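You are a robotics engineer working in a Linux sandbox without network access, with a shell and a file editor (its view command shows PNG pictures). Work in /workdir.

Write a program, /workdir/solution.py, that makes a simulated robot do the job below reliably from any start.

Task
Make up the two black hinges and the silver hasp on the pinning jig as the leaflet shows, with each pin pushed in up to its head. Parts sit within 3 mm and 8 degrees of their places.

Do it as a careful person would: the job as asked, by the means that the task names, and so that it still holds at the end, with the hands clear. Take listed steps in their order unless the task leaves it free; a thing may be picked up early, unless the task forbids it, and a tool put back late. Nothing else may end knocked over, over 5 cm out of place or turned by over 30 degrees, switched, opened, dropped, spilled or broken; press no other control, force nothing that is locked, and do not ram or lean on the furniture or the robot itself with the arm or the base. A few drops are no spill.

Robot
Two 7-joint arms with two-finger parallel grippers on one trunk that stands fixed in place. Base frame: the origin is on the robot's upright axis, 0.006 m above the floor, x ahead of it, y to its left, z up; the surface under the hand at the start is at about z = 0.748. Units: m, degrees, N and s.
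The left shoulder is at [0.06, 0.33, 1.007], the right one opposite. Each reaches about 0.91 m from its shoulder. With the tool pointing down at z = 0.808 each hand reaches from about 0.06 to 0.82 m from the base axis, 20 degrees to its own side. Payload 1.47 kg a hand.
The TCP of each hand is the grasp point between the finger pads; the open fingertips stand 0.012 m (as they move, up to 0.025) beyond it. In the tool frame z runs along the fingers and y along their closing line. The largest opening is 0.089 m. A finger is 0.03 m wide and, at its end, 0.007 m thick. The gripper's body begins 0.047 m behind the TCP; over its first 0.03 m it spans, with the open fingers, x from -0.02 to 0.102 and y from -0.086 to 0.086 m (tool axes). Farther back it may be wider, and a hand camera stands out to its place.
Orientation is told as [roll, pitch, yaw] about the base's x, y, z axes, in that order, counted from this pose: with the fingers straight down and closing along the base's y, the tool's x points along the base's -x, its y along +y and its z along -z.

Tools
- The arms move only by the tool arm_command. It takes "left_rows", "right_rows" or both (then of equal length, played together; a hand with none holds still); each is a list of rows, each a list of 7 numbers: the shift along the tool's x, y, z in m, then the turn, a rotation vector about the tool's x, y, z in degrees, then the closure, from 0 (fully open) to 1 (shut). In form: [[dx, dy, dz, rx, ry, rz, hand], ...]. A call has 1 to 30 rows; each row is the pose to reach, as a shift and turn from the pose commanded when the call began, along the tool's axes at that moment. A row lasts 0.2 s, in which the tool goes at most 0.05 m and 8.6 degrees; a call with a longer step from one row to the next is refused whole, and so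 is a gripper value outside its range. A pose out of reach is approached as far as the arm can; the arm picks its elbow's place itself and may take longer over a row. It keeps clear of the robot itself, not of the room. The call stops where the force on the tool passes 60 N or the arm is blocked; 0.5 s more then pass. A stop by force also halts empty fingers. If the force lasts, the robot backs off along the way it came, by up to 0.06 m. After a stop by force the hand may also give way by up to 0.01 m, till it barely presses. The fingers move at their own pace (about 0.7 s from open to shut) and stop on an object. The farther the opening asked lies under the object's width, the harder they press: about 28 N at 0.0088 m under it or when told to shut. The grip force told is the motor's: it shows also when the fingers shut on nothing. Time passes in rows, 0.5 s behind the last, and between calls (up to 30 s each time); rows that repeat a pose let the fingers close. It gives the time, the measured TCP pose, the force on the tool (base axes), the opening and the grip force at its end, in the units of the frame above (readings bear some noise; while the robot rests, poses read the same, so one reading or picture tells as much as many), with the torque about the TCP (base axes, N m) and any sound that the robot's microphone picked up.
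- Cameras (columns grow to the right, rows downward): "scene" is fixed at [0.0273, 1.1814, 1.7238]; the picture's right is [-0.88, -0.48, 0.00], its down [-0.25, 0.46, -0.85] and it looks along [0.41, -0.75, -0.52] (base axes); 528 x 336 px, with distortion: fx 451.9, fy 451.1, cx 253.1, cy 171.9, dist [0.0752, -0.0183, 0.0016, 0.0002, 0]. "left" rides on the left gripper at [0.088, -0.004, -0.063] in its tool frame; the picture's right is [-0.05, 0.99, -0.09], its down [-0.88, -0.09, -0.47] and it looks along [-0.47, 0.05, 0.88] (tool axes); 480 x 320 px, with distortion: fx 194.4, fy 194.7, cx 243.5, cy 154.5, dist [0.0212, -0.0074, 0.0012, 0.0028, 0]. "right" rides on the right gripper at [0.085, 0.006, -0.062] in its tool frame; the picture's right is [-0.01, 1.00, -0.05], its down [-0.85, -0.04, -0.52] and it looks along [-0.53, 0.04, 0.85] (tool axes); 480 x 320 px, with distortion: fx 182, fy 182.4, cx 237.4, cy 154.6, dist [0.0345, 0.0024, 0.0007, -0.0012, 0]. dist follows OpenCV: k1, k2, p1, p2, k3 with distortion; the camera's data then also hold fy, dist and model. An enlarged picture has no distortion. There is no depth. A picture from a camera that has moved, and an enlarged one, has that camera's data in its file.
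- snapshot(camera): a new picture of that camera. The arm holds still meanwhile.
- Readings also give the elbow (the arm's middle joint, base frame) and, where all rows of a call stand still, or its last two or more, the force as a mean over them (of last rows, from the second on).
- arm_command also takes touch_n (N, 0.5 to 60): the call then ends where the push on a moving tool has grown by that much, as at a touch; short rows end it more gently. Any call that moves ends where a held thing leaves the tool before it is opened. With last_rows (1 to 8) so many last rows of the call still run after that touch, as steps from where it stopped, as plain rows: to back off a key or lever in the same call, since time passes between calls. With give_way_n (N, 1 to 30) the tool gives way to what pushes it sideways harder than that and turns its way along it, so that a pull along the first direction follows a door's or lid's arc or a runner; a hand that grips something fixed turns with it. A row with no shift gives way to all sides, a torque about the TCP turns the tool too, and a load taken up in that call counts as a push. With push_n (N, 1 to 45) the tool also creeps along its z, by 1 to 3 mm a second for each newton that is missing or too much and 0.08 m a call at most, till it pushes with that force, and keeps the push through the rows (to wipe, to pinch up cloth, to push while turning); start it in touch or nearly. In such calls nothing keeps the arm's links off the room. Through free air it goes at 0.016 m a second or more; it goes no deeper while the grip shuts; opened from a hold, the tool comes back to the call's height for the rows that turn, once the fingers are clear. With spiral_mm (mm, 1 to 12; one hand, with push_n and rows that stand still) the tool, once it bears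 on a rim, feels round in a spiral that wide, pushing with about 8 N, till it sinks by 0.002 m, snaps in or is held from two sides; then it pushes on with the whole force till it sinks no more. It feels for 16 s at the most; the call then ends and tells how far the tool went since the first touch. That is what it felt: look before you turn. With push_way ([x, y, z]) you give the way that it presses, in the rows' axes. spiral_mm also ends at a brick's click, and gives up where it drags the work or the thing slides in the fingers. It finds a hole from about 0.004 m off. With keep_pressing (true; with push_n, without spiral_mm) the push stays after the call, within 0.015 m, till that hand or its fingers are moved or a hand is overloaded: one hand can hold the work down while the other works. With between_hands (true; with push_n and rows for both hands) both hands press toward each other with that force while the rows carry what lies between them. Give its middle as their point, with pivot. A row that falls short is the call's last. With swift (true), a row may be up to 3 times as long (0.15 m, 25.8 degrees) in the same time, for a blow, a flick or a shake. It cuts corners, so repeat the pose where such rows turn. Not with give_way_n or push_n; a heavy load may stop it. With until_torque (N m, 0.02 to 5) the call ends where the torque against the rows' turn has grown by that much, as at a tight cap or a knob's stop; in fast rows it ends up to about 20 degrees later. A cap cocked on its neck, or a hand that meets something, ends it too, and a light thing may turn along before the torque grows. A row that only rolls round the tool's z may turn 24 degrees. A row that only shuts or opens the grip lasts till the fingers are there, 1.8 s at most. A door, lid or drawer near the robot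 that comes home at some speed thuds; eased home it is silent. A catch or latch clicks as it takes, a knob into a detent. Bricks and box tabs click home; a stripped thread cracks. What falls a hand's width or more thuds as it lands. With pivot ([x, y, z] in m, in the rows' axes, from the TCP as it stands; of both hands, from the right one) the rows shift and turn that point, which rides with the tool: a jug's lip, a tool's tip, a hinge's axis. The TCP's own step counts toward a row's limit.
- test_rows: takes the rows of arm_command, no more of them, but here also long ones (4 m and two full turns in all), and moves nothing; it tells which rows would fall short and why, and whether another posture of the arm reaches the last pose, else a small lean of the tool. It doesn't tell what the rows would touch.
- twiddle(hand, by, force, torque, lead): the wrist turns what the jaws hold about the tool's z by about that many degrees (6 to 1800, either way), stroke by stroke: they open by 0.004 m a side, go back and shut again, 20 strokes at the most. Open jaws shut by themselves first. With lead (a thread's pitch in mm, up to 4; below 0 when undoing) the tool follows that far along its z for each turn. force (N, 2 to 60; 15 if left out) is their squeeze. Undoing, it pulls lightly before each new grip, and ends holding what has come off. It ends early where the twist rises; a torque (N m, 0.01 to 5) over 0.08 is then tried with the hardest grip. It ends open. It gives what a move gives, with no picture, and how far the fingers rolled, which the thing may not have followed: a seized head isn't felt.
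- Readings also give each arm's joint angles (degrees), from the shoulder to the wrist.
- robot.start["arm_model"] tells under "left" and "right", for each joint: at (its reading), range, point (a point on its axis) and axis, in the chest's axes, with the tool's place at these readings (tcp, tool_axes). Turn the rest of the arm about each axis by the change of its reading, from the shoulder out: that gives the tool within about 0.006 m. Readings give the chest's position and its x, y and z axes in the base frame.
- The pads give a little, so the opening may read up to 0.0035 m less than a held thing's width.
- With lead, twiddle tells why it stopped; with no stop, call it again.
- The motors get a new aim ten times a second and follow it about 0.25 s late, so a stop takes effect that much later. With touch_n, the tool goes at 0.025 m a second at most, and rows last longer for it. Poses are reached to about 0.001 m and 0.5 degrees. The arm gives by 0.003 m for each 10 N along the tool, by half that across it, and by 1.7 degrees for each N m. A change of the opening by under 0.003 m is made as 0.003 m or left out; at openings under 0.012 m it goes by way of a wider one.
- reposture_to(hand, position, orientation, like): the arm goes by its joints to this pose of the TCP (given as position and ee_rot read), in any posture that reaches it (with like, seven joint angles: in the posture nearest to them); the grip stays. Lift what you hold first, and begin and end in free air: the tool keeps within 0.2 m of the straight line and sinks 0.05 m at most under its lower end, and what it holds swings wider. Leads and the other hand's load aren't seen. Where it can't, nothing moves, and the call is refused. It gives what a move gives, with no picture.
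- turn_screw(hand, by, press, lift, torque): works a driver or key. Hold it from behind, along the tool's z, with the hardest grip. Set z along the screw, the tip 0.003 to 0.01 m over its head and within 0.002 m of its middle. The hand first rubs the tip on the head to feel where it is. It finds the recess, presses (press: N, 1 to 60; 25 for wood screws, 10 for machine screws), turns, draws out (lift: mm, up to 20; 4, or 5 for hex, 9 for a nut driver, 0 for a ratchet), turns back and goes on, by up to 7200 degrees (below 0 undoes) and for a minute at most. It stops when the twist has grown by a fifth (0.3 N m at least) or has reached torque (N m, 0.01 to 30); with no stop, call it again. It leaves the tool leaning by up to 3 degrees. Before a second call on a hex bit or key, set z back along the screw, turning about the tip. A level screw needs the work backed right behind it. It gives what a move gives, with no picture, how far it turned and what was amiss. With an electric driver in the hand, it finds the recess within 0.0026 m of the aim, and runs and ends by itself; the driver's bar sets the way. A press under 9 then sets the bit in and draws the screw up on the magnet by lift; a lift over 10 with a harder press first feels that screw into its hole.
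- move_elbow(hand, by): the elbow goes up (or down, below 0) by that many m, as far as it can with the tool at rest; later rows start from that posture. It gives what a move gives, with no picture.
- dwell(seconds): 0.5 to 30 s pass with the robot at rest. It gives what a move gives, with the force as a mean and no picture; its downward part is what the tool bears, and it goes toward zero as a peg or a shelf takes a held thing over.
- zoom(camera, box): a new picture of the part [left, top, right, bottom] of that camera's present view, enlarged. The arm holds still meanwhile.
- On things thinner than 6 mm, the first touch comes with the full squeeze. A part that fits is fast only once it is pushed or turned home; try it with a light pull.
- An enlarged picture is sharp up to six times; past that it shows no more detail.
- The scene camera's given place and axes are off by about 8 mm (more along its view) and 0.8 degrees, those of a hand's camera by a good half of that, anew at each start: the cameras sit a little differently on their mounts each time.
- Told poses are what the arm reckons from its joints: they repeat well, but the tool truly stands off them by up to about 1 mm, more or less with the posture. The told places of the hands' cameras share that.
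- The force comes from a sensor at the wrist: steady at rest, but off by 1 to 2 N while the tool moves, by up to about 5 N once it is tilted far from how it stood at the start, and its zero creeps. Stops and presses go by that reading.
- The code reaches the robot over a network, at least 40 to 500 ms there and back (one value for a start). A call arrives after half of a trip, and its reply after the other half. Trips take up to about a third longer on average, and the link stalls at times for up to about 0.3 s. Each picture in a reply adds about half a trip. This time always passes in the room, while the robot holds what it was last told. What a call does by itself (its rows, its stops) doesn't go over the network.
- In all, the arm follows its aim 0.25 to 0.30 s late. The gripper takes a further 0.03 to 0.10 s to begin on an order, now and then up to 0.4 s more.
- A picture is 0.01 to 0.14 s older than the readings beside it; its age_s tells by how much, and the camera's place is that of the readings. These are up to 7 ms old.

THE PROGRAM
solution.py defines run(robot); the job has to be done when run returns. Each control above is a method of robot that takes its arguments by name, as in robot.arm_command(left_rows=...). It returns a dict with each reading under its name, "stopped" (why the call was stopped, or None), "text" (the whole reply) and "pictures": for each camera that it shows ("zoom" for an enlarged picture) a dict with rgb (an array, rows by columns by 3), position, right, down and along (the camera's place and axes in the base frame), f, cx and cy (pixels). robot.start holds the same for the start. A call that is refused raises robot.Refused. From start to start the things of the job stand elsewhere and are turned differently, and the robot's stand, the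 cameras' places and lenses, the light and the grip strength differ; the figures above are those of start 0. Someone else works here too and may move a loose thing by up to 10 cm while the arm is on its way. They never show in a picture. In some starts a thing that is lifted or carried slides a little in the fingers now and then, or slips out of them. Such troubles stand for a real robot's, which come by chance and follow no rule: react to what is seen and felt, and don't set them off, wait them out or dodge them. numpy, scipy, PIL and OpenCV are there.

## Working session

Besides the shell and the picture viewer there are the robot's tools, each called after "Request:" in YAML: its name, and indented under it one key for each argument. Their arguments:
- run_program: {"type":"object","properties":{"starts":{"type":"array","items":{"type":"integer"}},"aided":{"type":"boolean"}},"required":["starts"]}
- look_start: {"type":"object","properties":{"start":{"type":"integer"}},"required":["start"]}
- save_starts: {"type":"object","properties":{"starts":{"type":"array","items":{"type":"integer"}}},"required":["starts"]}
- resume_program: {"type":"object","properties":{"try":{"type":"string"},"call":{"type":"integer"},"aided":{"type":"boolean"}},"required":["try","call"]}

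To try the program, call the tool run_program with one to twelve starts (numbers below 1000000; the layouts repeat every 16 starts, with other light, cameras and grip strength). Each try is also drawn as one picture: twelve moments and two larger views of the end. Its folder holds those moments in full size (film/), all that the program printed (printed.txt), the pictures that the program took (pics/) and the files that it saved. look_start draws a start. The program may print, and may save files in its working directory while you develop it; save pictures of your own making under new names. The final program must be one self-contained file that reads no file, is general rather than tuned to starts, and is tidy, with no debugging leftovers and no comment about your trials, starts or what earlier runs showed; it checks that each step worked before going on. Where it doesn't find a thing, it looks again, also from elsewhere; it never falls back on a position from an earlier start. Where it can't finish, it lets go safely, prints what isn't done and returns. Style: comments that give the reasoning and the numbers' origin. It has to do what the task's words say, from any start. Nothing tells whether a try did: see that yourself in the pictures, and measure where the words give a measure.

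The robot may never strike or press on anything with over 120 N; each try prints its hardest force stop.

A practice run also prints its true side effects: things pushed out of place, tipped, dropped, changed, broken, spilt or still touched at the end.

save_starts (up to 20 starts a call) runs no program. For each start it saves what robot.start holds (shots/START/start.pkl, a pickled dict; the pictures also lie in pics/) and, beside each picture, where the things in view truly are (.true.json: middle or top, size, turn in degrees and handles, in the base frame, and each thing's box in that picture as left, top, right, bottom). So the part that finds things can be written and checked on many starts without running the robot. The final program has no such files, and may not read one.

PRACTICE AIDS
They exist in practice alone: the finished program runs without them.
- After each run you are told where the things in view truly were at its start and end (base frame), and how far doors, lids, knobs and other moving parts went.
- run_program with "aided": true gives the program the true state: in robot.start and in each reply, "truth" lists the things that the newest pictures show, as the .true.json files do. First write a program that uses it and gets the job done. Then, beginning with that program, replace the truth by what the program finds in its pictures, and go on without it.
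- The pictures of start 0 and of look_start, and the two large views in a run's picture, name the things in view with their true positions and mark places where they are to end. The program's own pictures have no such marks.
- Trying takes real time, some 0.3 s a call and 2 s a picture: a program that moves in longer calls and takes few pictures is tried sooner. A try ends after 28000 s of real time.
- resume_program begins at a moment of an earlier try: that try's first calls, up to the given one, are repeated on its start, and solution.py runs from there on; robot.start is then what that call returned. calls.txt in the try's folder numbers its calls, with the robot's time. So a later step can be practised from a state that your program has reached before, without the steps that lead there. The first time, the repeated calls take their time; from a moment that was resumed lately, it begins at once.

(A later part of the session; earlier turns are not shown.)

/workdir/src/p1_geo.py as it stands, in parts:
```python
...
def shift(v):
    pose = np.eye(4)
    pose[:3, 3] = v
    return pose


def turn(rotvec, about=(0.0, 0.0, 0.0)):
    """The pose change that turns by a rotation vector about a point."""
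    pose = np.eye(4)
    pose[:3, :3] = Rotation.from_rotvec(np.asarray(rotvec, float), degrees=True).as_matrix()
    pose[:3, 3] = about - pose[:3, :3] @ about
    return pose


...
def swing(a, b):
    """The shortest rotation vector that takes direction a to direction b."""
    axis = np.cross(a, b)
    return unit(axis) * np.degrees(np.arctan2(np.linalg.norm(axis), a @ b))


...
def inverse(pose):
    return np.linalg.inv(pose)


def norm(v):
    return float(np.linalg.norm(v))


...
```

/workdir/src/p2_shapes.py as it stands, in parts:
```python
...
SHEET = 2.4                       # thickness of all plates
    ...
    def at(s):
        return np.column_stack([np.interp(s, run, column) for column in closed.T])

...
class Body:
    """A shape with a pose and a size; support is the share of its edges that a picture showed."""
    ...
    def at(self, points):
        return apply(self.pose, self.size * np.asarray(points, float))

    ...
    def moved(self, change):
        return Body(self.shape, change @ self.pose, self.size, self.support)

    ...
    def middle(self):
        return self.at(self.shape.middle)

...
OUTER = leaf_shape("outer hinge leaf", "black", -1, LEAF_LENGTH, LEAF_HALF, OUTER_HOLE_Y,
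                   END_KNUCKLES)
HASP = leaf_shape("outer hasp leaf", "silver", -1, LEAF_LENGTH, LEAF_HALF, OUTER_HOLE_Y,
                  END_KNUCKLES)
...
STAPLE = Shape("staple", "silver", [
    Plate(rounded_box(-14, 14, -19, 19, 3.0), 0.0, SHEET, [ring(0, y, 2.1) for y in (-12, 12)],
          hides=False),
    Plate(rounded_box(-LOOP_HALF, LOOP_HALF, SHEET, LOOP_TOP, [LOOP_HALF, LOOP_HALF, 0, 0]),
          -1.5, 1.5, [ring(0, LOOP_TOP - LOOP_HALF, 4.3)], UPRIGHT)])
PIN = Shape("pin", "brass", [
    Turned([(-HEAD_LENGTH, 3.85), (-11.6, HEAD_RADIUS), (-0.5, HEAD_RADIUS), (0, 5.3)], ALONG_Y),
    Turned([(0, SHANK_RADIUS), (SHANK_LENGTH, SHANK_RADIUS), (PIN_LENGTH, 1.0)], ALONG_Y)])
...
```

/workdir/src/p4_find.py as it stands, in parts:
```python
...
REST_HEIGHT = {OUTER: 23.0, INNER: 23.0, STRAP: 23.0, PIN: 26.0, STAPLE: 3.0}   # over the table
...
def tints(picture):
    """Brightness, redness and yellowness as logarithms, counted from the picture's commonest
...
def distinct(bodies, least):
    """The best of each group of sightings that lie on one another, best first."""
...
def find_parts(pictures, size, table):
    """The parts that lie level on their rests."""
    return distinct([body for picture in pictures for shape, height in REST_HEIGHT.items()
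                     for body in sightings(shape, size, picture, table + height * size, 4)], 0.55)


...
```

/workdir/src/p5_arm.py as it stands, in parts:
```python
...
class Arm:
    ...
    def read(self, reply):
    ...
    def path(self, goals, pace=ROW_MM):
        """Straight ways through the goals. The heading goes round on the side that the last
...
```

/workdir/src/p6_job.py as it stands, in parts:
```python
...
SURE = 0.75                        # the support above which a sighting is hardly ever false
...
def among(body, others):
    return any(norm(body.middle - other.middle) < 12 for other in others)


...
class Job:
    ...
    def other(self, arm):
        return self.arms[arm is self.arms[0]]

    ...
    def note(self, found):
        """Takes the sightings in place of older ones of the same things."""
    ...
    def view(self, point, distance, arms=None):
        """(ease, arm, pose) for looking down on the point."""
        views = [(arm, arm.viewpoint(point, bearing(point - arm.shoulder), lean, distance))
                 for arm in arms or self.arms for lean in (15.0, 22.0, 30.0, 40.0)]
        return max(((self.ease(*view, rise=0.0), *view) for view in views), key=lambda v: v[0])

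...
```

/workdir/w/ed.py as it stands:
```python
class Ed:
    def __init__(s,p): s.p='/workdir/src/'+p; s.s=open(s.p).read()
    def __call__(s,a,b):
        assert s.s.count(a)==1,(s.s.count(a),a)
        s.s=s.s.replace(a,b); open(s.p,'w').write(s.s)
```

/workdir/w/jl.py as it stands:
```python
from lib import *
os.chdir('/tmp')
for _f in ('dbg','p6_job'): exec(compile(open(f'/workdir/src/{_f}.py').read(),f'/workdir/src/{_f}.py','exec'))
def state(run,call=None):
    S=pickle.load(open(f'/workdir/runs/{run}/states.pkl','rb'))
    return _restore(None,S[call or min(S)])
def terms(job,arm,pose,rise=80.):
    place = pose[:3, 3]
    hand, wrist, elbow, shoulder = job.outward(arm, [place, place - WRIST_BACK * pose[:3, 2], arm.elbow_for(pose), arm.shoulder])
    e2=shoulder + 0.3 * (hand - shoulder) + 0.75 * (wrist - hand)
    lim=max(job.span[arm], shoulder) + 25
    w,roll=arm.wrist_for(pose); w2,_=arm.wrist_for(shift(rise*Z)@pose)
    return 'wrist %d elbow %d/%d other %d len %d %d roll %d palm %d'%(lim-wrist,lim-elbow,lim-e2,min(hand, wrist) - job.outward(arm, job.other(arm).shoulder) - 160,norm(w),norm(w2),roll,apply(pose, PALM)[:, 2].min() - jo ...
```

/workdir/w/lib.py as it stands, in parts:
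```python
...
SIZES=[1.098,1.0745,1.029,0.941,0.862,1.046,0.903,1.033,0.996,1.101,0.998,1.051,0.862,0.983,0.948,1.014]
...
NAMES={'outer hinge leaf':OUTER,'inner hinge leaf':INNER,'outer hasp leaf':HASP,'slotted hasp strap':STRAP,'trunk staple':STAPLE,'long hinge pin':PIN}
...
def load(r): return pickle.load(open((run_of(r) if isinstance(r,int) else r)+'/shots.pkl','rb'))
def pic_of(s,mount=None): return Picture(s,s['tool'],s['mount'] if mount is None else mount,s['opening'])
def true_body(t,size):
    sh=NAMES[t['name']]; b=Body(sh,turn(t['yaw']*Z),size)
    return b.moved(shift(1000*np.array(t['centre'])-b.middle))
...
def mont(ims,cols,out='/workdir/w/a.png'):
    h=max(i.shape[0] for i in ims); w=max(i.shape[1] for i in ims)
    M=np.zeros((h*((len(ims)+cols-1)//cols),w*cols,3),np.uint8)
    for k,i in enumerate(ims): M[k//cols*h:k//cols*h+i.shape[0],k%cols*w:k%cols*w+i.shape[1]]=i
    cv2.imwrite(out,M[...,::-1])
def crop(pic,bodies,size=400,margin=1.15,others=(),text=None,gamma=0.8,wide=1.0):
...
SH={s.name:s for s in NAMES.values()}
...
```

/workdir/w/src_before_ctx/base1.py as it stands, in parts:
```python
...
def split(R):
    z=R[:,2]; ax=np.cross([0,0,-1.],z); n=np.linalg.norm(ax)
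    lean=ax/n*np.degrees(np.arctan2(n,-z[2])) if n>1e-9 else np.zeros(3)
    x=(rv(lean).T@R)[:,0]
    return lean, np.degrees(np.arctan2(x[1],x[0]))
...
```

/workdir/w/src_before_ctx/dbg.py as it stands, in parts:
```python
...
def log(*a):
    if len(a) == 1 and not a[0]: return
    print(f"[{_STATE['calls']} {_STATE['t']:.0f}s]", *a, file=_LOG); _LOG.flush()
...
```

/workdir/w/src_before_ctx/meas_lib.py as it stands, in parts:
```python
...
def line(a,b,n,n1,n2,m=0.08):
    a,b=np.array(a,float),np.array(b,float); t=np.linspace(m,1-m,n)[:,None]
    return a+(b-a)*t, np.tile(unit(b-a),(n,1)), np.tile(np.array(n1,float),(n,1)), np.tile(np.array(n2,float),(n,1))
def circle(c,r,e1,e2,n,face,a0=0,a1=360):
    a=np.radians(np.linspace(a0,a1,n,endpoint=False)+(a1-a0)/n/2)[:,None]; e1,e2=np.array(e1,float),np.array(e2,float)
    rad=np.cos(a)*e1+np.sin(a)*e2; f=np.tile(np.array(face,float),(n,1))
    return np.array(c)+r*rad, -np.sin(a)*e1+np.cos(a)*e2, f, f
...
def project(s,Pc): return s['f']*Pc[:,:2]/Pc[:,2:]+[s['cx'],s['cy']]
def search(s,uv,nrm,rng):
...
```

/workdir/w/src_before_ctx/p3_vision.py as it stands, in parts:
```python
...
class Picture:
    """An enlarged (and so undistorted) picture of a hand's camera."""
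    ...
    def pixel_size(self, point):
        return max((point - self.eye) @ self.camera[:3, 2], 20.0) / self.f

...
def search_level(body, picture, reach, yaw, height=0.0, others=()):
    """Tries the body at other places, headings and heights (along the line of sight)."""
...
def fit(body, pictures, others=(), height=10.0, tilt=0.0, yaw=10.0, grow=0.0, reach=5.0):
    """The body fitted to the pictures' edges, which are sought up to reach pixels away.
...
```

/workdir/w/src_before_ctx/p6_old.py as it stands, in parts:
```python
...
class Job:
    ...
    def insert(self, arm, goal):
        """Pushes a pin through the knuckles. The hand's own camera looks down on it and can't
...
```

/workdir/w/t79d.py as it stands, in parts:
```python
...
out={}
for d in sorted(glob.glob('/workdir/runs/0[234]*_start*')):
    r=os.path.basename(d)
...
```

View /workdir/w/a.png

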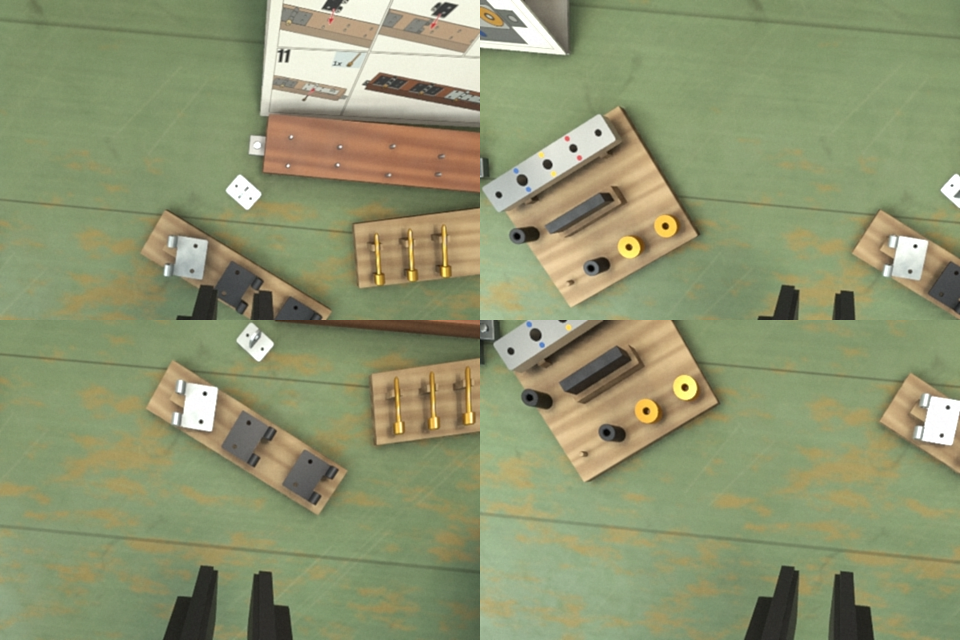

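```bash
cd /workdir/w && cat >> jl.py <<'E'
import json
def pics_of(run,job,first,last,opening=14.0):
    "pictures rebuilt from the pics folder"
    out=[]
    def cam(j):
        c=shift(1000*np.array(j['position'])); c[:3,:3]=Rotation.from_matrix(np.column_stack([j[k] for k in ('right','down','along')])).as_matrix(); return c
    for k,f in enumerate(sorted(glob.glob(f'/workdir/runs/{run}/pics/*zoom.png'))[first:last]):
        j=json.load(open(f[:-3]+'json')); j['rgb']=cv2.imread(f)[...,::-1]; arm=job.arms[k>=4]
        out.append(Picture(j,cam(j)@inverse(arm.mount),arm.mount,opening))
    return out
E
cat > t85.py <<'E'
from jl import *
L=pickle.load(open('/workdir/w/layouts.pkl','rb')); R=[]
for d in sorted(glob.glob('/workdir/runs/0[234]*_start*')):
    r=os.path.basename(d); n=int(r.split('start')[1])
    if r[:3] not in ('026','027','030','037','040','045','046'): continue
    job=state(r)
    P=pics_of(r,job,6,14) if n==85 else [pic_of(s) for s in load(d) if s['tag']=='survey'][:8]
    for b in job.loose:
        if b.support<.75 or b.shape in (PIN,STAPLE): continue
        t=min([t for t in L[n%16] if t['name'] in NAMES],key=lambda t:norm(1000*np.array(t['centre'])-b.middle))
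        if norm(1000*np.array(t['centre'])-b.middle)>30: continue
        if NAMES[t['name']] is not b.shape: print('misnamed',r,b.shape.name,t['name'])
        for i,p in enumerate(P):
            def sample(values, points):
                c, rr = np.clip(p.project(points) + 0.5, 0, p.limit).astype(int).T
                return values[rr, c]
            if np.mean(sample(p.clearance,b.corners)>2)<.9: continue
            spots = b.at([[b.shape.middle[0] + x, y, SHEET] for x in (-6, 6) for y in (-7, 7)])
            v=p.eye-b.middle
            R.append((n,i,NAMES[t['name']].colour=='silver',norm(swing(v,Z)),np.median(sample(tints(p),spots)[:,0]),*np.degrees(np.arctan(v[:2]/v[2])),b.middle[1]))
R=np.array(R); np.save('/workdir/w/shine.npy',R)
im=np.full((500,900,3),255,np.uint8)
def P(s,b): return int(40+s*16),int(250-b*160)
for b in (-1,-.5,0,.5,1): cv2.line(im,P(0,b),P(55,b),(220,)*3); cv2.putText(im,str(b),P(-2.4,b),0,.4,(0,0,0))
for s in range(0,51,10): cv2.putText(im,str(s),P(s,-1.5),0,.4,(0,0,0))
cv2.polylines(im,[np.array([P(0,.4),P(5,.4),P(30,-.15),P(55,-.15)])],False,(0,160,0))
for r in R: cv2.circle(im,P(r[3],r[4]),4 if r[0]==85 else 2,(0,0,255) if r[2] else (0,0,0),1 if r[0]==85 else -1)
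cv2.imwrite('/workdir/w/a.png',im)
E
python t85.py
```

```text
misnamed 046_start85 outer hasp leaf outer hinge leaf
```

View /workdir/w/a.png

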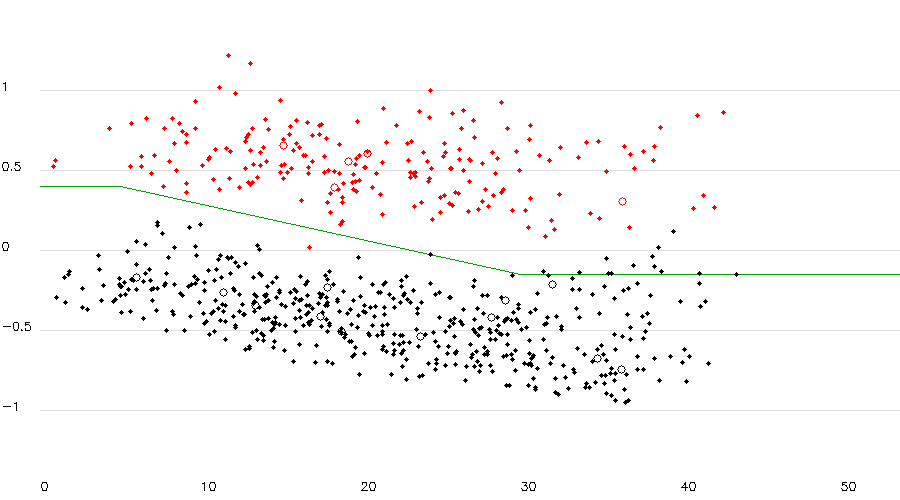

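```bash
cd /workdir && grep -n " gap " runs/046_start95/log.txt runs/046_start84/log.txt | cut -d: -f3 | cut -c1-60 | grep -v "gap [1-9]"; awk '/ push /{l[++n]=$4" "$5} / gap -?0/{for(i=n-7;i<=n;i++)printf "%s | ",l[i]; print $4}' runs/046_start95/log.txt runs/046_start84/log.txt; cat > w/t95.py <<'E'
from lib import *
ims=[]
for r in sys.argv[1:]:
    S=load('/workdir/runs/'+r)
    for c,g in re.findall(r'\[(\d+) \d+s\] +gap (-?0\.\d+)',open(f'/workdir/runs/{r}/log.txt').read()):
        s=[s for s in S if s['call']<=int(c)][-1]; p=pic_of(s); f=[f for f in s['fits'] if 'outer' in f[0]][-1]; p.camera=f[5]
        m=Body(OUTER,f[1],f[2]).at([0,-25,5.7]); q=p.project(m); k=300/(30/p.pixel_size(m))
        im=cv2.warpAffine((255*(p.rgb/255)**.75).astype(np.uint8),np.array([[k,0,150-q[0]*k],[0,k,150-q[1]*k]]),(300,300),flags=cv2.INTER_CUBIC)
        cv2.putText(im,r[-2:]+' '+g,(4,16),0,.5,(255,255,0)); ims.append(im)
mont(ims,3)
E
cd w; python t95.py 046_start95 046_start84
```

```text
[283 491s]   gap 0.21 jig -0.98 leaf 0.88 pin [715.3 199.7 7
[487 826s]   gap -0.36 jig -1.55 leaf 0.90 pin [706.1  83.1 
[688 1200s]   gap 0.55 jig -0.60 leaf 0.95 pin [695.4 -32.4 
[242 349s]   gap 0.26 jig -0.31 leaf 0.85 pin [744.3  -0.9 7
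[409 558s]   gap 0.28 jig -0.55 leaf 0.88 pin [ 748.3 -100.3
[566 769s]   gap -0.41 jig -1.17 leaf 0.94 pin [ 752.7 -198.
44.8 13.9 | 47.1 13.8 | 49.5 14.0 | 51.9 15.0 | 52.1 16.5 | 51.9 24.0 | 51.4 24.9 | 51.6 33.2 | 0.21
48.1 18.6 | 50.5 18.0 | 53.3 18.8 | 53.1 24.8 | 53.2 26.1 | 53.2 28.0 | 53.3 28.8 | 53.3 34.7 | -0.36
30.8 13.3 | 31.3 16.8 | 31.4 17.9 | 31.5 20.3 | 31.7 24.5 | 32.1 27.8 | 32.2 29.4 | 32.3 33.3 | 0.55
34.3 8.2 | 36.6 8.2 | 38.6 9.1 | 39.3 13.1 | 39.5 22.3 | 39.6 22.6 | 39.7 23.1 | 39.8 35.1 | 0.26
37.8 10.0 | 38.9 12.3 | 39.0 14.2 | 38.8 16.7 | 39.1 18.1 | 39.3 23.3 | 39.6 24.0 | 39.5 34.6 | 0.28
26.7 10.5 | 27.0 15.1 | 27.2 17.0 | 27.2 18.8 | 27.3 20.3 | 27.7 24.2 | 27.8 27.6 | 28.1 30.1 | -0.41
```

View /workdir/w/a.png

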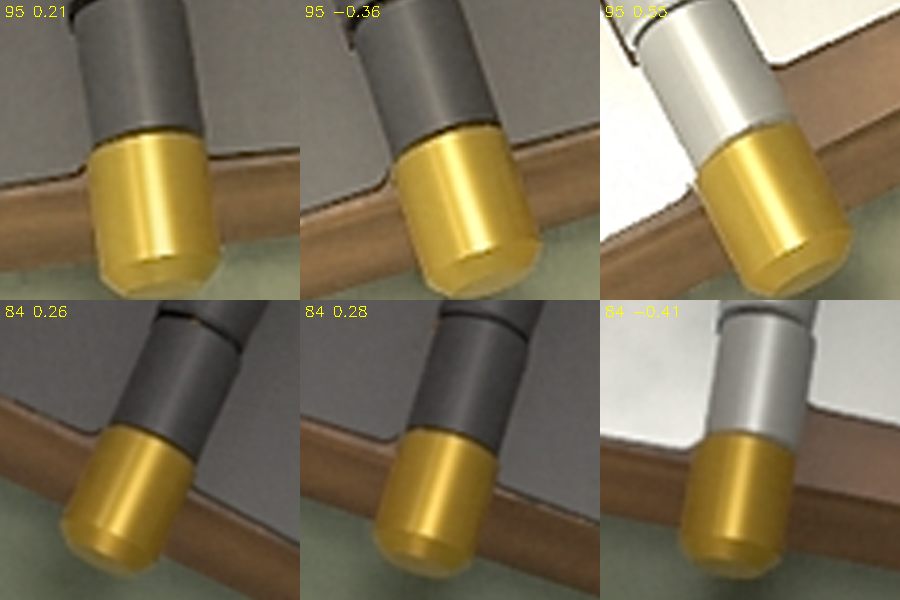

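```bash
cd /workdir && python - <<'E'
import sys,re; sys.path.insert(0,'w')
from ed import Ed
e=Ed('p3_vision.py')
e('''    def pixel_size(self, point):''','''    def sample(self, values, points):
        columns, rows = np.clip(self.project(points) + 0.5, 0, self.limit).astype(int).T
        return values[rows, columns]

    def shows(self, points):
        return self.sample(self.clearance, points) > 2

    def pixel_size(self, point):''')
e=Ed('p4_find.py')
old=re.search(r'def judged\(.*?(?=def distinct)',e.s,re.S)[0]
e(old,'''def shine(body, picture, spots):
    """How much brighter the plate is at these spots than a black one would be.

    Seen from straight above, flat faces mirror the light: black ones are then nearly as bright
    as the table and silver ones twice that. Both are darker from aside, or if they lean.
    """
    tilt = min(body.tilt, 180 - body.tilt)
    slant = norm(swing(picture.eye - body.middle, Z)) + 2 * tilt
    between = np.interp(slant, [5, 20], [0.3, 0.0]) - np.interp(tilt, [5, 15], [0.0, 0.15])
    return np.median(picture.sample(tints(picture), spots)[:, 0]) - between


def judged(body, picture, pictures=()):
    """The sighting with less support where it is cut off or has the wrong colour. An outer leaf
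    is named by its brightness, in all pictures that show it, since one may catch a lamp's glare."""
    shape = body.shape
    if shape is PIN:   # beside its streak of light, head and shank are yellower than the ground
        spots = body.at([[[x, y, 0] for x in (-11, -aside, aside, 11)]
                         for y, aside in ((-9, 3.0), (-5, 3.0), (15, 1.0), (24, 1.0))])
        yellow = picture.sample(tints(picture), spots) @ [0, 0.3, 1]
        own = yellow[1:3].max(0)
        excess = own - yellow[::3].max(0)
        coloured = excess[:2].mean() > 0.1 and excess[2:].mean() > 0.0 and own.mean() > 0.12
    else:
        spots = body.at([[shape.middle[0] + x, y, SHEET] for x in (-6, 6) for y in (-7, 7)])
        views = [view for view in pictures if view.shows(spots).all()] or [picture]
        silver = np.mean([shine(body, view, spots) for view in views]) > 0
        if shape in (OUTER, HASP):
            shape = HASP if silver else OUTER
        # Steel is grey but for the camera's cast; wood has about twice as much red as blue.
        r, g, b = np.median(picture.sample(picture.rgb, spots), axis=0) + 8
        coloured = r / b < 1.45 and g / b < 1.3 and silver == (shape.colour == "silver")
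    share = (0.5 + 0.5 * picture.shows(body.corners).mean()) * (1.0 if coloured else 0.7)
    return Body(shape, body.pose, body.size, share * body.support)


''')
e("found.append(judged(max(tries, key=lambda body: body.support), picture))","found.append(max(tries, key=lambda body: body.support))")
e('''    return distinct([body for picture in pictures for shape, height in REST_HEIGHT.items()
''','''    return distinct([judged(body, picture, pictures) for picture in pictures
                     for shape, height in REST_HEIGHT.items()
''')
e("            if body.support > 0.4:\n","            if judged(body, first).support > 0.4:\n")
e('''                    found.append(judged(body.moved(shift(max(sunk, 0) * back / back[2])), first))
''','''                    body = body.moved(shift(max(sunk, 0) * back / back[2]))
                    found.append(judged(body, first, pictures))
''')
e=Ed('p6_job.py')
e('''    def look_around(self, point, shape):''','''    def noted(self, shape):
        """The surest sightings of this shape, no more than are still needed."""
        needed = sum(goal.shape is shape for goal in self.to_do)
        return [body for body in self.loose if body.shape is shape][:needed]

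    def is_new(self, body):
        """Whether the part isn't known yet. One that is known by another name keeps that name
        only if it was seen well and no more parts bear it than the kit has."""
        sure = [other for other in self.loose if other.support > SURE]
        doubtful = {other.shape for other in sure if other not in self.noted(other.shape)}
        return not among(body, self.done + [other for other in sure if other.shape not in doubtful]
                         + self.noted(body.shape))

    def look_around(self, point, shape):''')
e('''            new = [body for body in found if not among(body, self.loose + self.done)
                   and (body.support > 0.8 or len(postures) > 1)]''','''            new = [body for body in found
                   if self.is_new(body) and (body.support > 0.8 or len(postures) > 1)]''')
e('''        shape = goal.shape
        needed = sum(other.shape is shape for other in self.to_do)
        near = goal.middle
''','''        shape, near = goal.shape, goal.middle
''')
e("            noted = [body for body in self.loose if body.shape is shape][:needed]\n","            noted = self.noted(shape)\n")
e('''        """Pushes a started pin in up to its head, harder each time that a look shows a gap."""
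        far_out = True
        for limit in (30.0, 38.0, 46.0, 52.0, None):
''','''        """Pushes a started pin in up to its head, harder each time that a look shows a gap. That
        is measured to about 0.3 mm, and to 1 mm at worst: so much may remain after a hard push."""
        far_out = True
        for allowed, limit in ((0.6, 30.0), (0.6, 38.0), (0.8, 46.0), (1.0, 52.0), (1.2, None)):
''')
e("gap < 0.6:   # the gap is measured to about 0.3 mm","gap < allowed:")
E
./final.sh; cd w; cat > t86.py <<'E'
from jl import *
L=pickle.load(open('/workdir/w/layouts.pkl','rb'))
D=[d for d in sorted(glob.glob('/workdir/runs/0[34]*_start*')) if os.path.basename(d)[:3] in ('037','040','045','046')]
for d in D[int(sys.argv[1])::2]:
    r=os.path.basename(d); n=int(r.split('start')[1]); job=state(r)
    P=pics_of(r,job,6,14) if n==85 else [pic_of(s) for s in load(d) if s['tag']=='survey'][:8]
    job.loose=[]; job.note(find_parts(P,job.size,job.table)); out=[]
    T=[t for t in L[n%16] if t['name'] in NAMES]
    for sh in NAMES.values():
        N=job.noted(sh)
        for t in T:
            if NAMES[t['name']] is sh and not any(norm(1000*np.array(t['centre'])-b.middle)<30 for b in N): out.append('miss '+sh.name)
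        out+=['low %s %.2f'%(sh.name,b.support) for b in N if b.support<.8]
        out+=['extra %s %.2f'%(sh.name,b.support) for b in job.loose if b.shape is sh and b not in N and b.support>.7]
    print(n,*out,end='; ',flush=True)
E
(timeout 560 python t86.py 0 > o0.txt 2>&1 & timeout 560 python t86.py 1 > o1.txt 2>&1; wait); cat o0.txt o1.txt
```

```text
python3.13: No module named pyflakes
1747:            if (unsure or _STATE.get('always')) and self.watch(arm, goal):
2028 solution.py
64; 66; 68; 70 low pin 0.79 low pin 0.78; 72 extra pin 0.71; 74; 76 miss staple; 78 low pin 0.78 low pin 0.76; 80; 82; 84; 90; 65; 67; 69; 71; 73; 75 miss staple low staple 0.79; 77; 79; 81; 83 low pin 0.76 low pin 0.72 low pin 0.69; 85; 95; 
```

```bash
cd /workdir && python - <<'E'
import sys,re; sys.path.insert(0,'w')
from ed import Ed
Ed('p6_job.py')("(unsure or _STATE.get('always'))","unsure")
E
for r in 045_start75 045_start76; do grep -E "staple" runs/$r/log.txt | head -4 | cut -c1-110; done; cd w; cat > t87.py <<'E'
from jl import *
L=pickle.load(open('/workdir/w/layouts.pkl','rb')); ims=[]
for r in ('045_start75','045_start76'):
    d='/workdir/runs/'+r; n=int(r.split('start')[1]); job=state(r)
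    P=[pic_of(s) for s in load(d) if s['tag']=='survey'][:8]
    t=[t for t in L[n%16] if t['name']=='trunk staple'][0]; b=true_body(t,job.size)
    for p in P:
        if p.shows(b.corners).mean()>.3:
            c=fit(search_level(b,p,8,5),[p],height=3.); spots=c.at([[x,y,SHEET] for x in (-6,6) for y in (-7,7)])
            ims.append(crop(p,[c],size=220,margin=2,text='%.2f %.2f sh %.2f'%(c.support,judged(c,p,P).support,shine(c,p,spots))))
mont(ims,4)
E
python t87.py
```

```text
[48 73s]   part staple [ 487.6 -377.6  856.3] yaw -102.4 tilt 0.0 sup 0.79
[48 73s] STEP 0 staple None
[53 93s]   found staple [ 486.9 -378.9  854.8] yaw 77.5 tilt 0.0 sup 0.85
[53 93s]   part staple [ 486.9 -378.9  854.8] yaw 77.5 tilt 0.0 sup 0.85
[48 83s] STEP 0 staple None
[86 173s]   found staple [ 418.1 -107.9  661.2] yaw -38.7 tilt 0.6 sup 0.69
[86 173s]   part staple [ 418.1 -107.9  661.2] yaw -38.7 tilt 0.6 sup 0.69
[91 186s]   look staple [ 416.9 -107.5  661.2] yaw -38.4 tilt 0.6 sup 0.87
```

View /workdir/w/a.png

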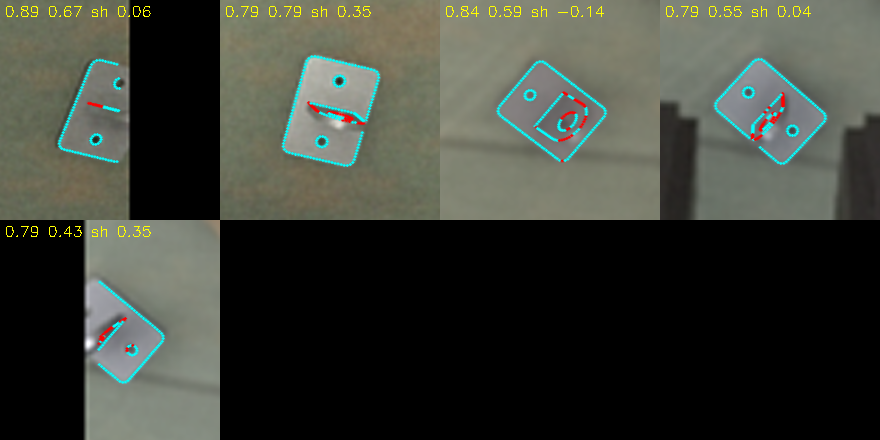

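```bash
cd /workdir/w && cat > t88.py <<'E'
from lib import *
R=[]
for d in sorted(glob.glob('/workdir/runs/0[234]*_start*')):
    r=os.path.basename(d)
    if r[:3] not in ('026','027','030','037','040','045','046') or not os.path.exists(d+'/shots.pkl'): continue
    S=[s for s in load(d) if s['tag']=='look_around']; size=SIZES[int(r.split('start')[1])%16]
    for l in open(d+'/log.txt'):
        if ' found ' not in l: continue
        c=int(l[1:].split()[0]); P=[pic_of(s) for s in [s for s in S if s['call']<=c][-2:]]
        for name,m,yaw,tilt,sup in re.findall(r'(inner hinge leaf|hasp strap|outer hinge leaf|outer hasp leaf|staple) \[([^]]*)\] yaw (\S+) tilt (\S+) sup (\S+)',l):
            if float(tilt)>6 or float(sup)<.65: continue
            b=Body(SH[name],turn(float(yaw)*Z),size); b=b.moved(shift(np.array(m.split(),float)-b.middle))
            spots=b.at([[b.shape.middle[0] + x, y, SHEET] for x in (-6, 6) for y in (-7, 7)])
            V=[p for p in P if p.shows(spots).all()]
            if V: R.append((name,b.middle[0],np.mean([shine(b,p,spots) for p in V]),r[-2:]))
for name in SH:
    for lo,hi in ((0,500),(500,900)):
        v=np.sort([x[2] for x in R if x[0]==name and lo<x[1]<=hi])
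        if len(v): print(name,lo,len(v),v[:4],np.median(v).round(2),v[-4:])
E
python t88.py
```

```text
outer hinge leaf 0 20 [-0.73 -0.65 -0.65 -0.62] -0.48 [-0.32 -0.31 -0.3  -0.29]
outer hinge leaf 500 131 [-0.77 -0.73 -0.73 -0.72] -0.41 [-0.21 -0.2  -0.17 -0.09]
inner hinge leaf 0 11 [-0.74 -0.74 -0.67 -0.65] -0.64 [-0.53 -0.49 -0.48 -0.47]
inner hinge leaf 500 152 [-0.79 -0.73 -0.72 -0.7 ] -0.44 [-0.13 -0.09 -0.08 -0.08]
outer hasp leaf 0 40 [0.22 0.24 0.24 0.24] 0.34 [0.52 0.53 0.53 0.78]
outer hasp leaf 500 104 [-0.01  0.23  0.26  0.26] 0.58 [0.87 0.89 0.93 1.05]
hasp strap 0 2 [0.25 0.41] 0.33 [0.25 0.41]
hasp strap 500 43 [0.35 0.41 0.41 0.41] 0.58 [0.84 0.84 0.87 0.97]
staple 0 9 [0.01 0.06 0.36 0.4 ] 0.4 [0.43 0.5  0.62 0.63]
staple 500 47 [0.19 0.24 0.25 0.34] 0.54 [0.75 0.78 0.84 0.93]
```

```bash
cd /workdir && ls && cat final.sh build.sh && grep -n "def judged" -A40 src/p4_find.py && grep -n "def shine" -A40 src/*.py | head -80
```

```text
__pycache__
build.sh
final.sh
pics
resume.sh
runs
shots
solution.py
src
start0
w
#!/bin/bash
# final build: no hooks, log lines stripped -> solution.py
cd /workdir/src
cat p0_head.py p1_geo.py p2_shapes.py p3_vision.py p4_find.py p5_arm.py p6_job.py p7_run.py | grep -vE "^\s*(for b in found: )?log\(" > ../solution.py
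cd ..; python -m py_compile solution.py; python -m pyflakes solution.py 2>&1 | head; grep -nE "[^.]log\(|_STATE|_b\(" solution.py; awk 'length>100{print FILENAME": "FNR": "length}' solution.py | tr '\n' ' '; wc -l solution.py
#!/bin/bash
# dev build: library + hooks + job (+ extras) -> solution.py
cd /workdir/src
cat p1_geo.py p2_shapes.py p3_vision.py p4_find.py p5_arm.py dbg.py p6_job.py "$@" > ../solution.py
python -m py_compile ../solution.py
155:def judged(body, picture, pictures=()):
156-    """The sighting with less support where it is cut off or has the wrong colour. An outer leaf
157-    is named by its brightness, in all pictures that show it, since one may catch a lamp's glare."""
158-    shape = body.shape
159-    if shape is PIN:   # beside its streak of light, head and shank are yellower than the ground
160-        spots = body.at([[[x, y, 0] for x in (-11, -aside, aside, 11)]
161-                         for y, aside in ((-9, 3.0), (-5, 3.0), (15, 1.0), (24, 1.0))])
162-        yellow = picture.sample(tints(picture), spots) @ [0, 0.3, 1]
163-        own = yellow[1:3].max(0)
164-        excess = own - yellow[::3].max(0)
165-        coloured = excess[:2].mean() > 0.1 and excess[2:].mean() > 0.0 and own.mean() > 0.12
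166-    else:
167-        spots = body.at([[shape.middle[0] + x, y, SHEET] for x in (-6, 6) for y in (-7, 7)])
168-        views = [view for view in pictures if view.shows(spots).all()] or [picture]
169-        silver = np.mean([shine(body, view, spots) for view in views]) > 0
170-        if shape in (OUTER, HASP):
171-            shape = HASP if silver else OUTER
172-        # Steel is grey but for the camera's cast; wood has about twice as much red as blue.
173-        r, g, b = np.median(picture.sample(picture.rgb, spots), axis=0) + 8
174-        coloured = r / b < 1.45 and g / b < 1.3 and silver == (shape.colour == "silver")
175-    share = (0.5 + 0.5 * picture.shows(body.corners).mean()) * (1.0 if coloured else 0.7)
176-    return Body(shape, body.pose, body.size, share * body.support)
177-
178-
179-def distinct(bodies, least):
180-    """The best of each group of sightings that lie on one another, best first."""
181-    kept = []
182-    for body in sorted(bodies, key=lambda body: -body.support):
183-        if body.support > least and not any(body.overlaps(other) for other in kept):
184-            kept.append(body)
185-    return kept
186-
187-
188-def find_parts(pictures, size, table):
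189-    """The parts that lie level on their rests."""
190-    return distinct([judged(body, picture, pictures) for picture in pictures
191-                     for shape, height in REST_HEIGHT.items()
192-                     for body in sightings(shape, size, picture, table + height * size, 4)], 0.55)
193-
194-
195-def fallen_postures(shape):
src/p4_find.py:143:def shine(body, picture, spots):
src/p4_find.py-144-    """How much brighter the plate is at these spots than a black one would be.
src/p4_find.py-145-
src/p4_find.py-146-    Seen from straight above, flat faces mirror the light: black ones are then nearly as bright
src/p4_find.py-147-    as the table and silver ones twice that. Both are darker from aside, or if they lean.
src/p4_find.py-148-    """
src/p4_find.py-149-    tilt = min(body.tilt, 180 - body.tilt)
src/p4_find.py-150-    slant = norm(swing(picture.eye - body.middle, Z)) + 2 * tilt
src/p4_find.py-151-    between = np.interp(slant, [5, 20], [0.3, 0.0]) - np.interp(tilt, [5, 15], [0.0, 0.15])
src/p4_find.py-152-    return np.median(picture.sample(tints(picture), spots)[:, 0]) - between
src/p4_find.py-153-
src/p4_find.py-154-
src/p4_find.py-155-def judged(body, picture, pictures=()):
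src/p4_find.py-156-    """The sighting with less support where it is cut off or has the wrong colour. An outer leaf
src/p4_find.py-157-    is named by its brightness, in all pictures that show it, since one may catch a lamp's glare."""
src/p4_find.py-158-    shape = body.shape
src/p4_find.py-159-    if shape is PIN:   # beside its streak of light, head and shank are yellower than the ground
src/p4_find.py-160-        spots = body.at([[[x, y, 0] for x in (-11, -aside, aside, 11)]
src/p4_find.py-161-                         for y, aside in ((-9, 3.0), (-5, 3.0), (15, 1.0), (24, 1.0))])
src/p4_find.py-162-        yellow = picture.sample(tints(picture), spots) @ [0, 0.3, 1]
src/p4_find.py-163-        own = yellow[1:3].max(0)
src/p4_find.py-164-        excess = own - yellow[::3].max(0)
src/p4_find.py-165-        coloured = excess[:2].mean() > 0.1 and excess[2:].mean() > 0.0 and own.mean() > 0.12
src/p4_find.py-166-    else:
src/p4_find.py-167-        spots = body.at([[shape.middle[0] + x, y, SHEET] for x in (-6, 6) for y in (-7, 7)])
src/p4_find.py-168-        views = [view for view in pictures if view.shows(spots).all()] or [picture]
src/p4_find.py-169-        silver = np.mean([shine(body, view, spots) for view in views]) > 0
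src/p4_find.py-170-        if shape in (OUTER, HASP):
src/p4_find.py-171-            shape = HASP if silver else OUTER
src/p4_find.py-172-        # Steel is grey but for the camera's cast; wood has about twice as much red as blue.
src/p4_find.py-173-        r, g, b = np.median(picture.sample(picture.rgb, spots), axis=0) + 8
src/p4_find.py-174-        coloured = r / b < 1.45 and g / b < 1.3 and silver == (shape.colour == "silver")
src/p4_find.py-175-    share = (0.5 + 0.5 * picture.shows(body.corners).mean()) * (1.0 if coloured else 0.7)
src/p4_find.py-176-    return Body(shape, body.pose, body.size, share * body.support)
src/p4_find.py-177-
src/p4_find.py-178-
src/p4_find.py-179-def distinct(bodies, least):
src/p4_find.py-180-    """The best of each group of sightings that lie on one another, best first."""
src/p4_find.py-181-    kept = []
src/p4_find.py-182-    for body in sorted(bodies, key=lambda body: -body.support):
src/p4_find.py-183-        if body.support > least and not any(body.overlaps(other) for other in kept):
```

```bash
cd /workdir && wc -l src/* && cat w/sum.sh w/ed.py
```

```text
     3 src/_resume.py
    23 src/base0.py
    66 src/base1.py
    40 src/collect.py
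    85 src/dbg.py
    17 src/dev_run.py
    40 src/meas.py
    29 src/meas2.py
    84 src/meas_lib.py
    11 src/mont.py
   260 src/old_p6_v1.txt
     8 src/p0_head.py
    70 src/p1_geo.py
   302 src/p2_shapes.py
   262 src/p3_vision.py
   228 src/p4_find.py
   242 src/p5_arm.py
   938 src/p6_job.py
   522 src/p6_old.py
    10 src/p7_run.py
    15 src/show.py
    11 src/t1.py
     5 src/t2.py
    26 src/x1.py
     9 src/x2.py
     7 src/x3.py
    15 src/x4.py
    14 src/x5.py
     1 src/x_always.py
    16 src/x_drop.py
  3359 total
#!/bin/bash
# sum.sh RUNNO : short digest of each try's log
for d in /workdir/runs/$1_start*; do echo "== $(basename $d) steps $(grep -c STEP $d/log.txt) stages $(grep -c STAGE $d/log.txt) tucks $(grep -c TUCK $d/log.txt) gaps $(grep -o 'gap [-0-9.]*' $d/log.txt | cut -c5- | tr '\n' ' ') $(grep RESULT $d/log.txt)"
grep -E "${2:-TROUBLE|SLID|TOUCHED|Error|ELBOW right|LAYFLAT|CLEAR}" $d/log.txt | sed -E 's/; the commanded pose.*//; s/ [0-9]+s\]/]/; s/  +/ /g; s/the (left|right) arm was stopped: //' | cut -c1-${4:-130} | head -${3:-12}; done
class Ed:
    def __init__(s,p): s.p='/workdir/src/'+p; s.s=open(s.p).read()
    def __call__(s,a,b):
        assert s.s.count(a)==1,(s.s.count(a),a)
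        s.s=s.s.replace(a,b); open(s.p,'w').write(s.s)
```

```bash
cd /workdir && python - <<'E'
import sys
sys.path.insert(0,'w')
from ed import Ed
e=Ed('p4_find.py')
e('''        silver = np.mean([shine(body, view, spots) for view in views]) > 0
        if shape in (OUTER, HASP):
            shape = HASP if silver else OUTER
        # Steel is grey but for the camera's cast; wood has about twice as much red as blue.
        r, g, b = np.median(picture.sample(picture.rgb, spots), axis=0) + 8
        coloured = r / b < 1.45 and g / b < 1.3 and silver == (shape.colour == "silver")
''','''        bright = np.mean([shine(body, view, spots) for view in views])
        if shape in (OUTER, HASP):
            shape = HASP if bright > 0 else OUTER
        # The other shapes come in one colour only, so they are given the benefit of the doubt.
        likely = bright > -0.25 if shape.colour == "silver" else bright < 0.25
        # Steel is grey but for the camera's cast; wood has about twice as much red as blue.
        r, g, b = np.median(picture.sample(picture.rgb, spots), axis=0) + 8
        coloured = likely and r / b < 1.45 and g / b < 1.3
''')
E
./build.sh dev_run.py && cat src/p0_head.py src/p7_run.py src/dev_run.py
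```

```text
"""Makes up two black hinges and a silver hasp on the pinning jig, in the leaflet's order.

The hands' cameras find the jig and the parts by fitting their known shapes to the edges in the
pictures; a touch on the jig gives its height and the size of the kit. Each part is pinched, looked
at again over the jig and lowered into its place. Each pin is started with the fingers round its
head and pushed home with a fingertip. Every step ends with a look at the result, and a part that
has been moved, has slid or has fallen is sought and taken again.
"""
def run(robot):
    job = Job(robot)
    why = job.work()
    job.withdraw()
    if why:
        undone = [goal.shape for goal in job.to_do] or [shape for shape, _ in STEPS]
        print(f"Not finished, because {why}.",
              f"Still to be put in place: {', '.join(shape.name for shape in undone)}.")
    else:
        print("Both hinges and the hasp are made up, with each pin in up to its head.")


def run(robot):
    robot = _Spy(robot)
    try:
        if '_RESUME' in globals():
            job = _STATE['job'] = _restore(robot, _RESUME); _STATE['calls'] = _CALLS
        else:
            job = _STATE['job'] = Job(robot)
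        if '_experiment' in globals(): _experiment(job)
        else:
            log('RESULT', job.work())
            job.withdraw()
        log('DONE')
    except Exception:
        log(traceback.format_exc())
    dump()
```

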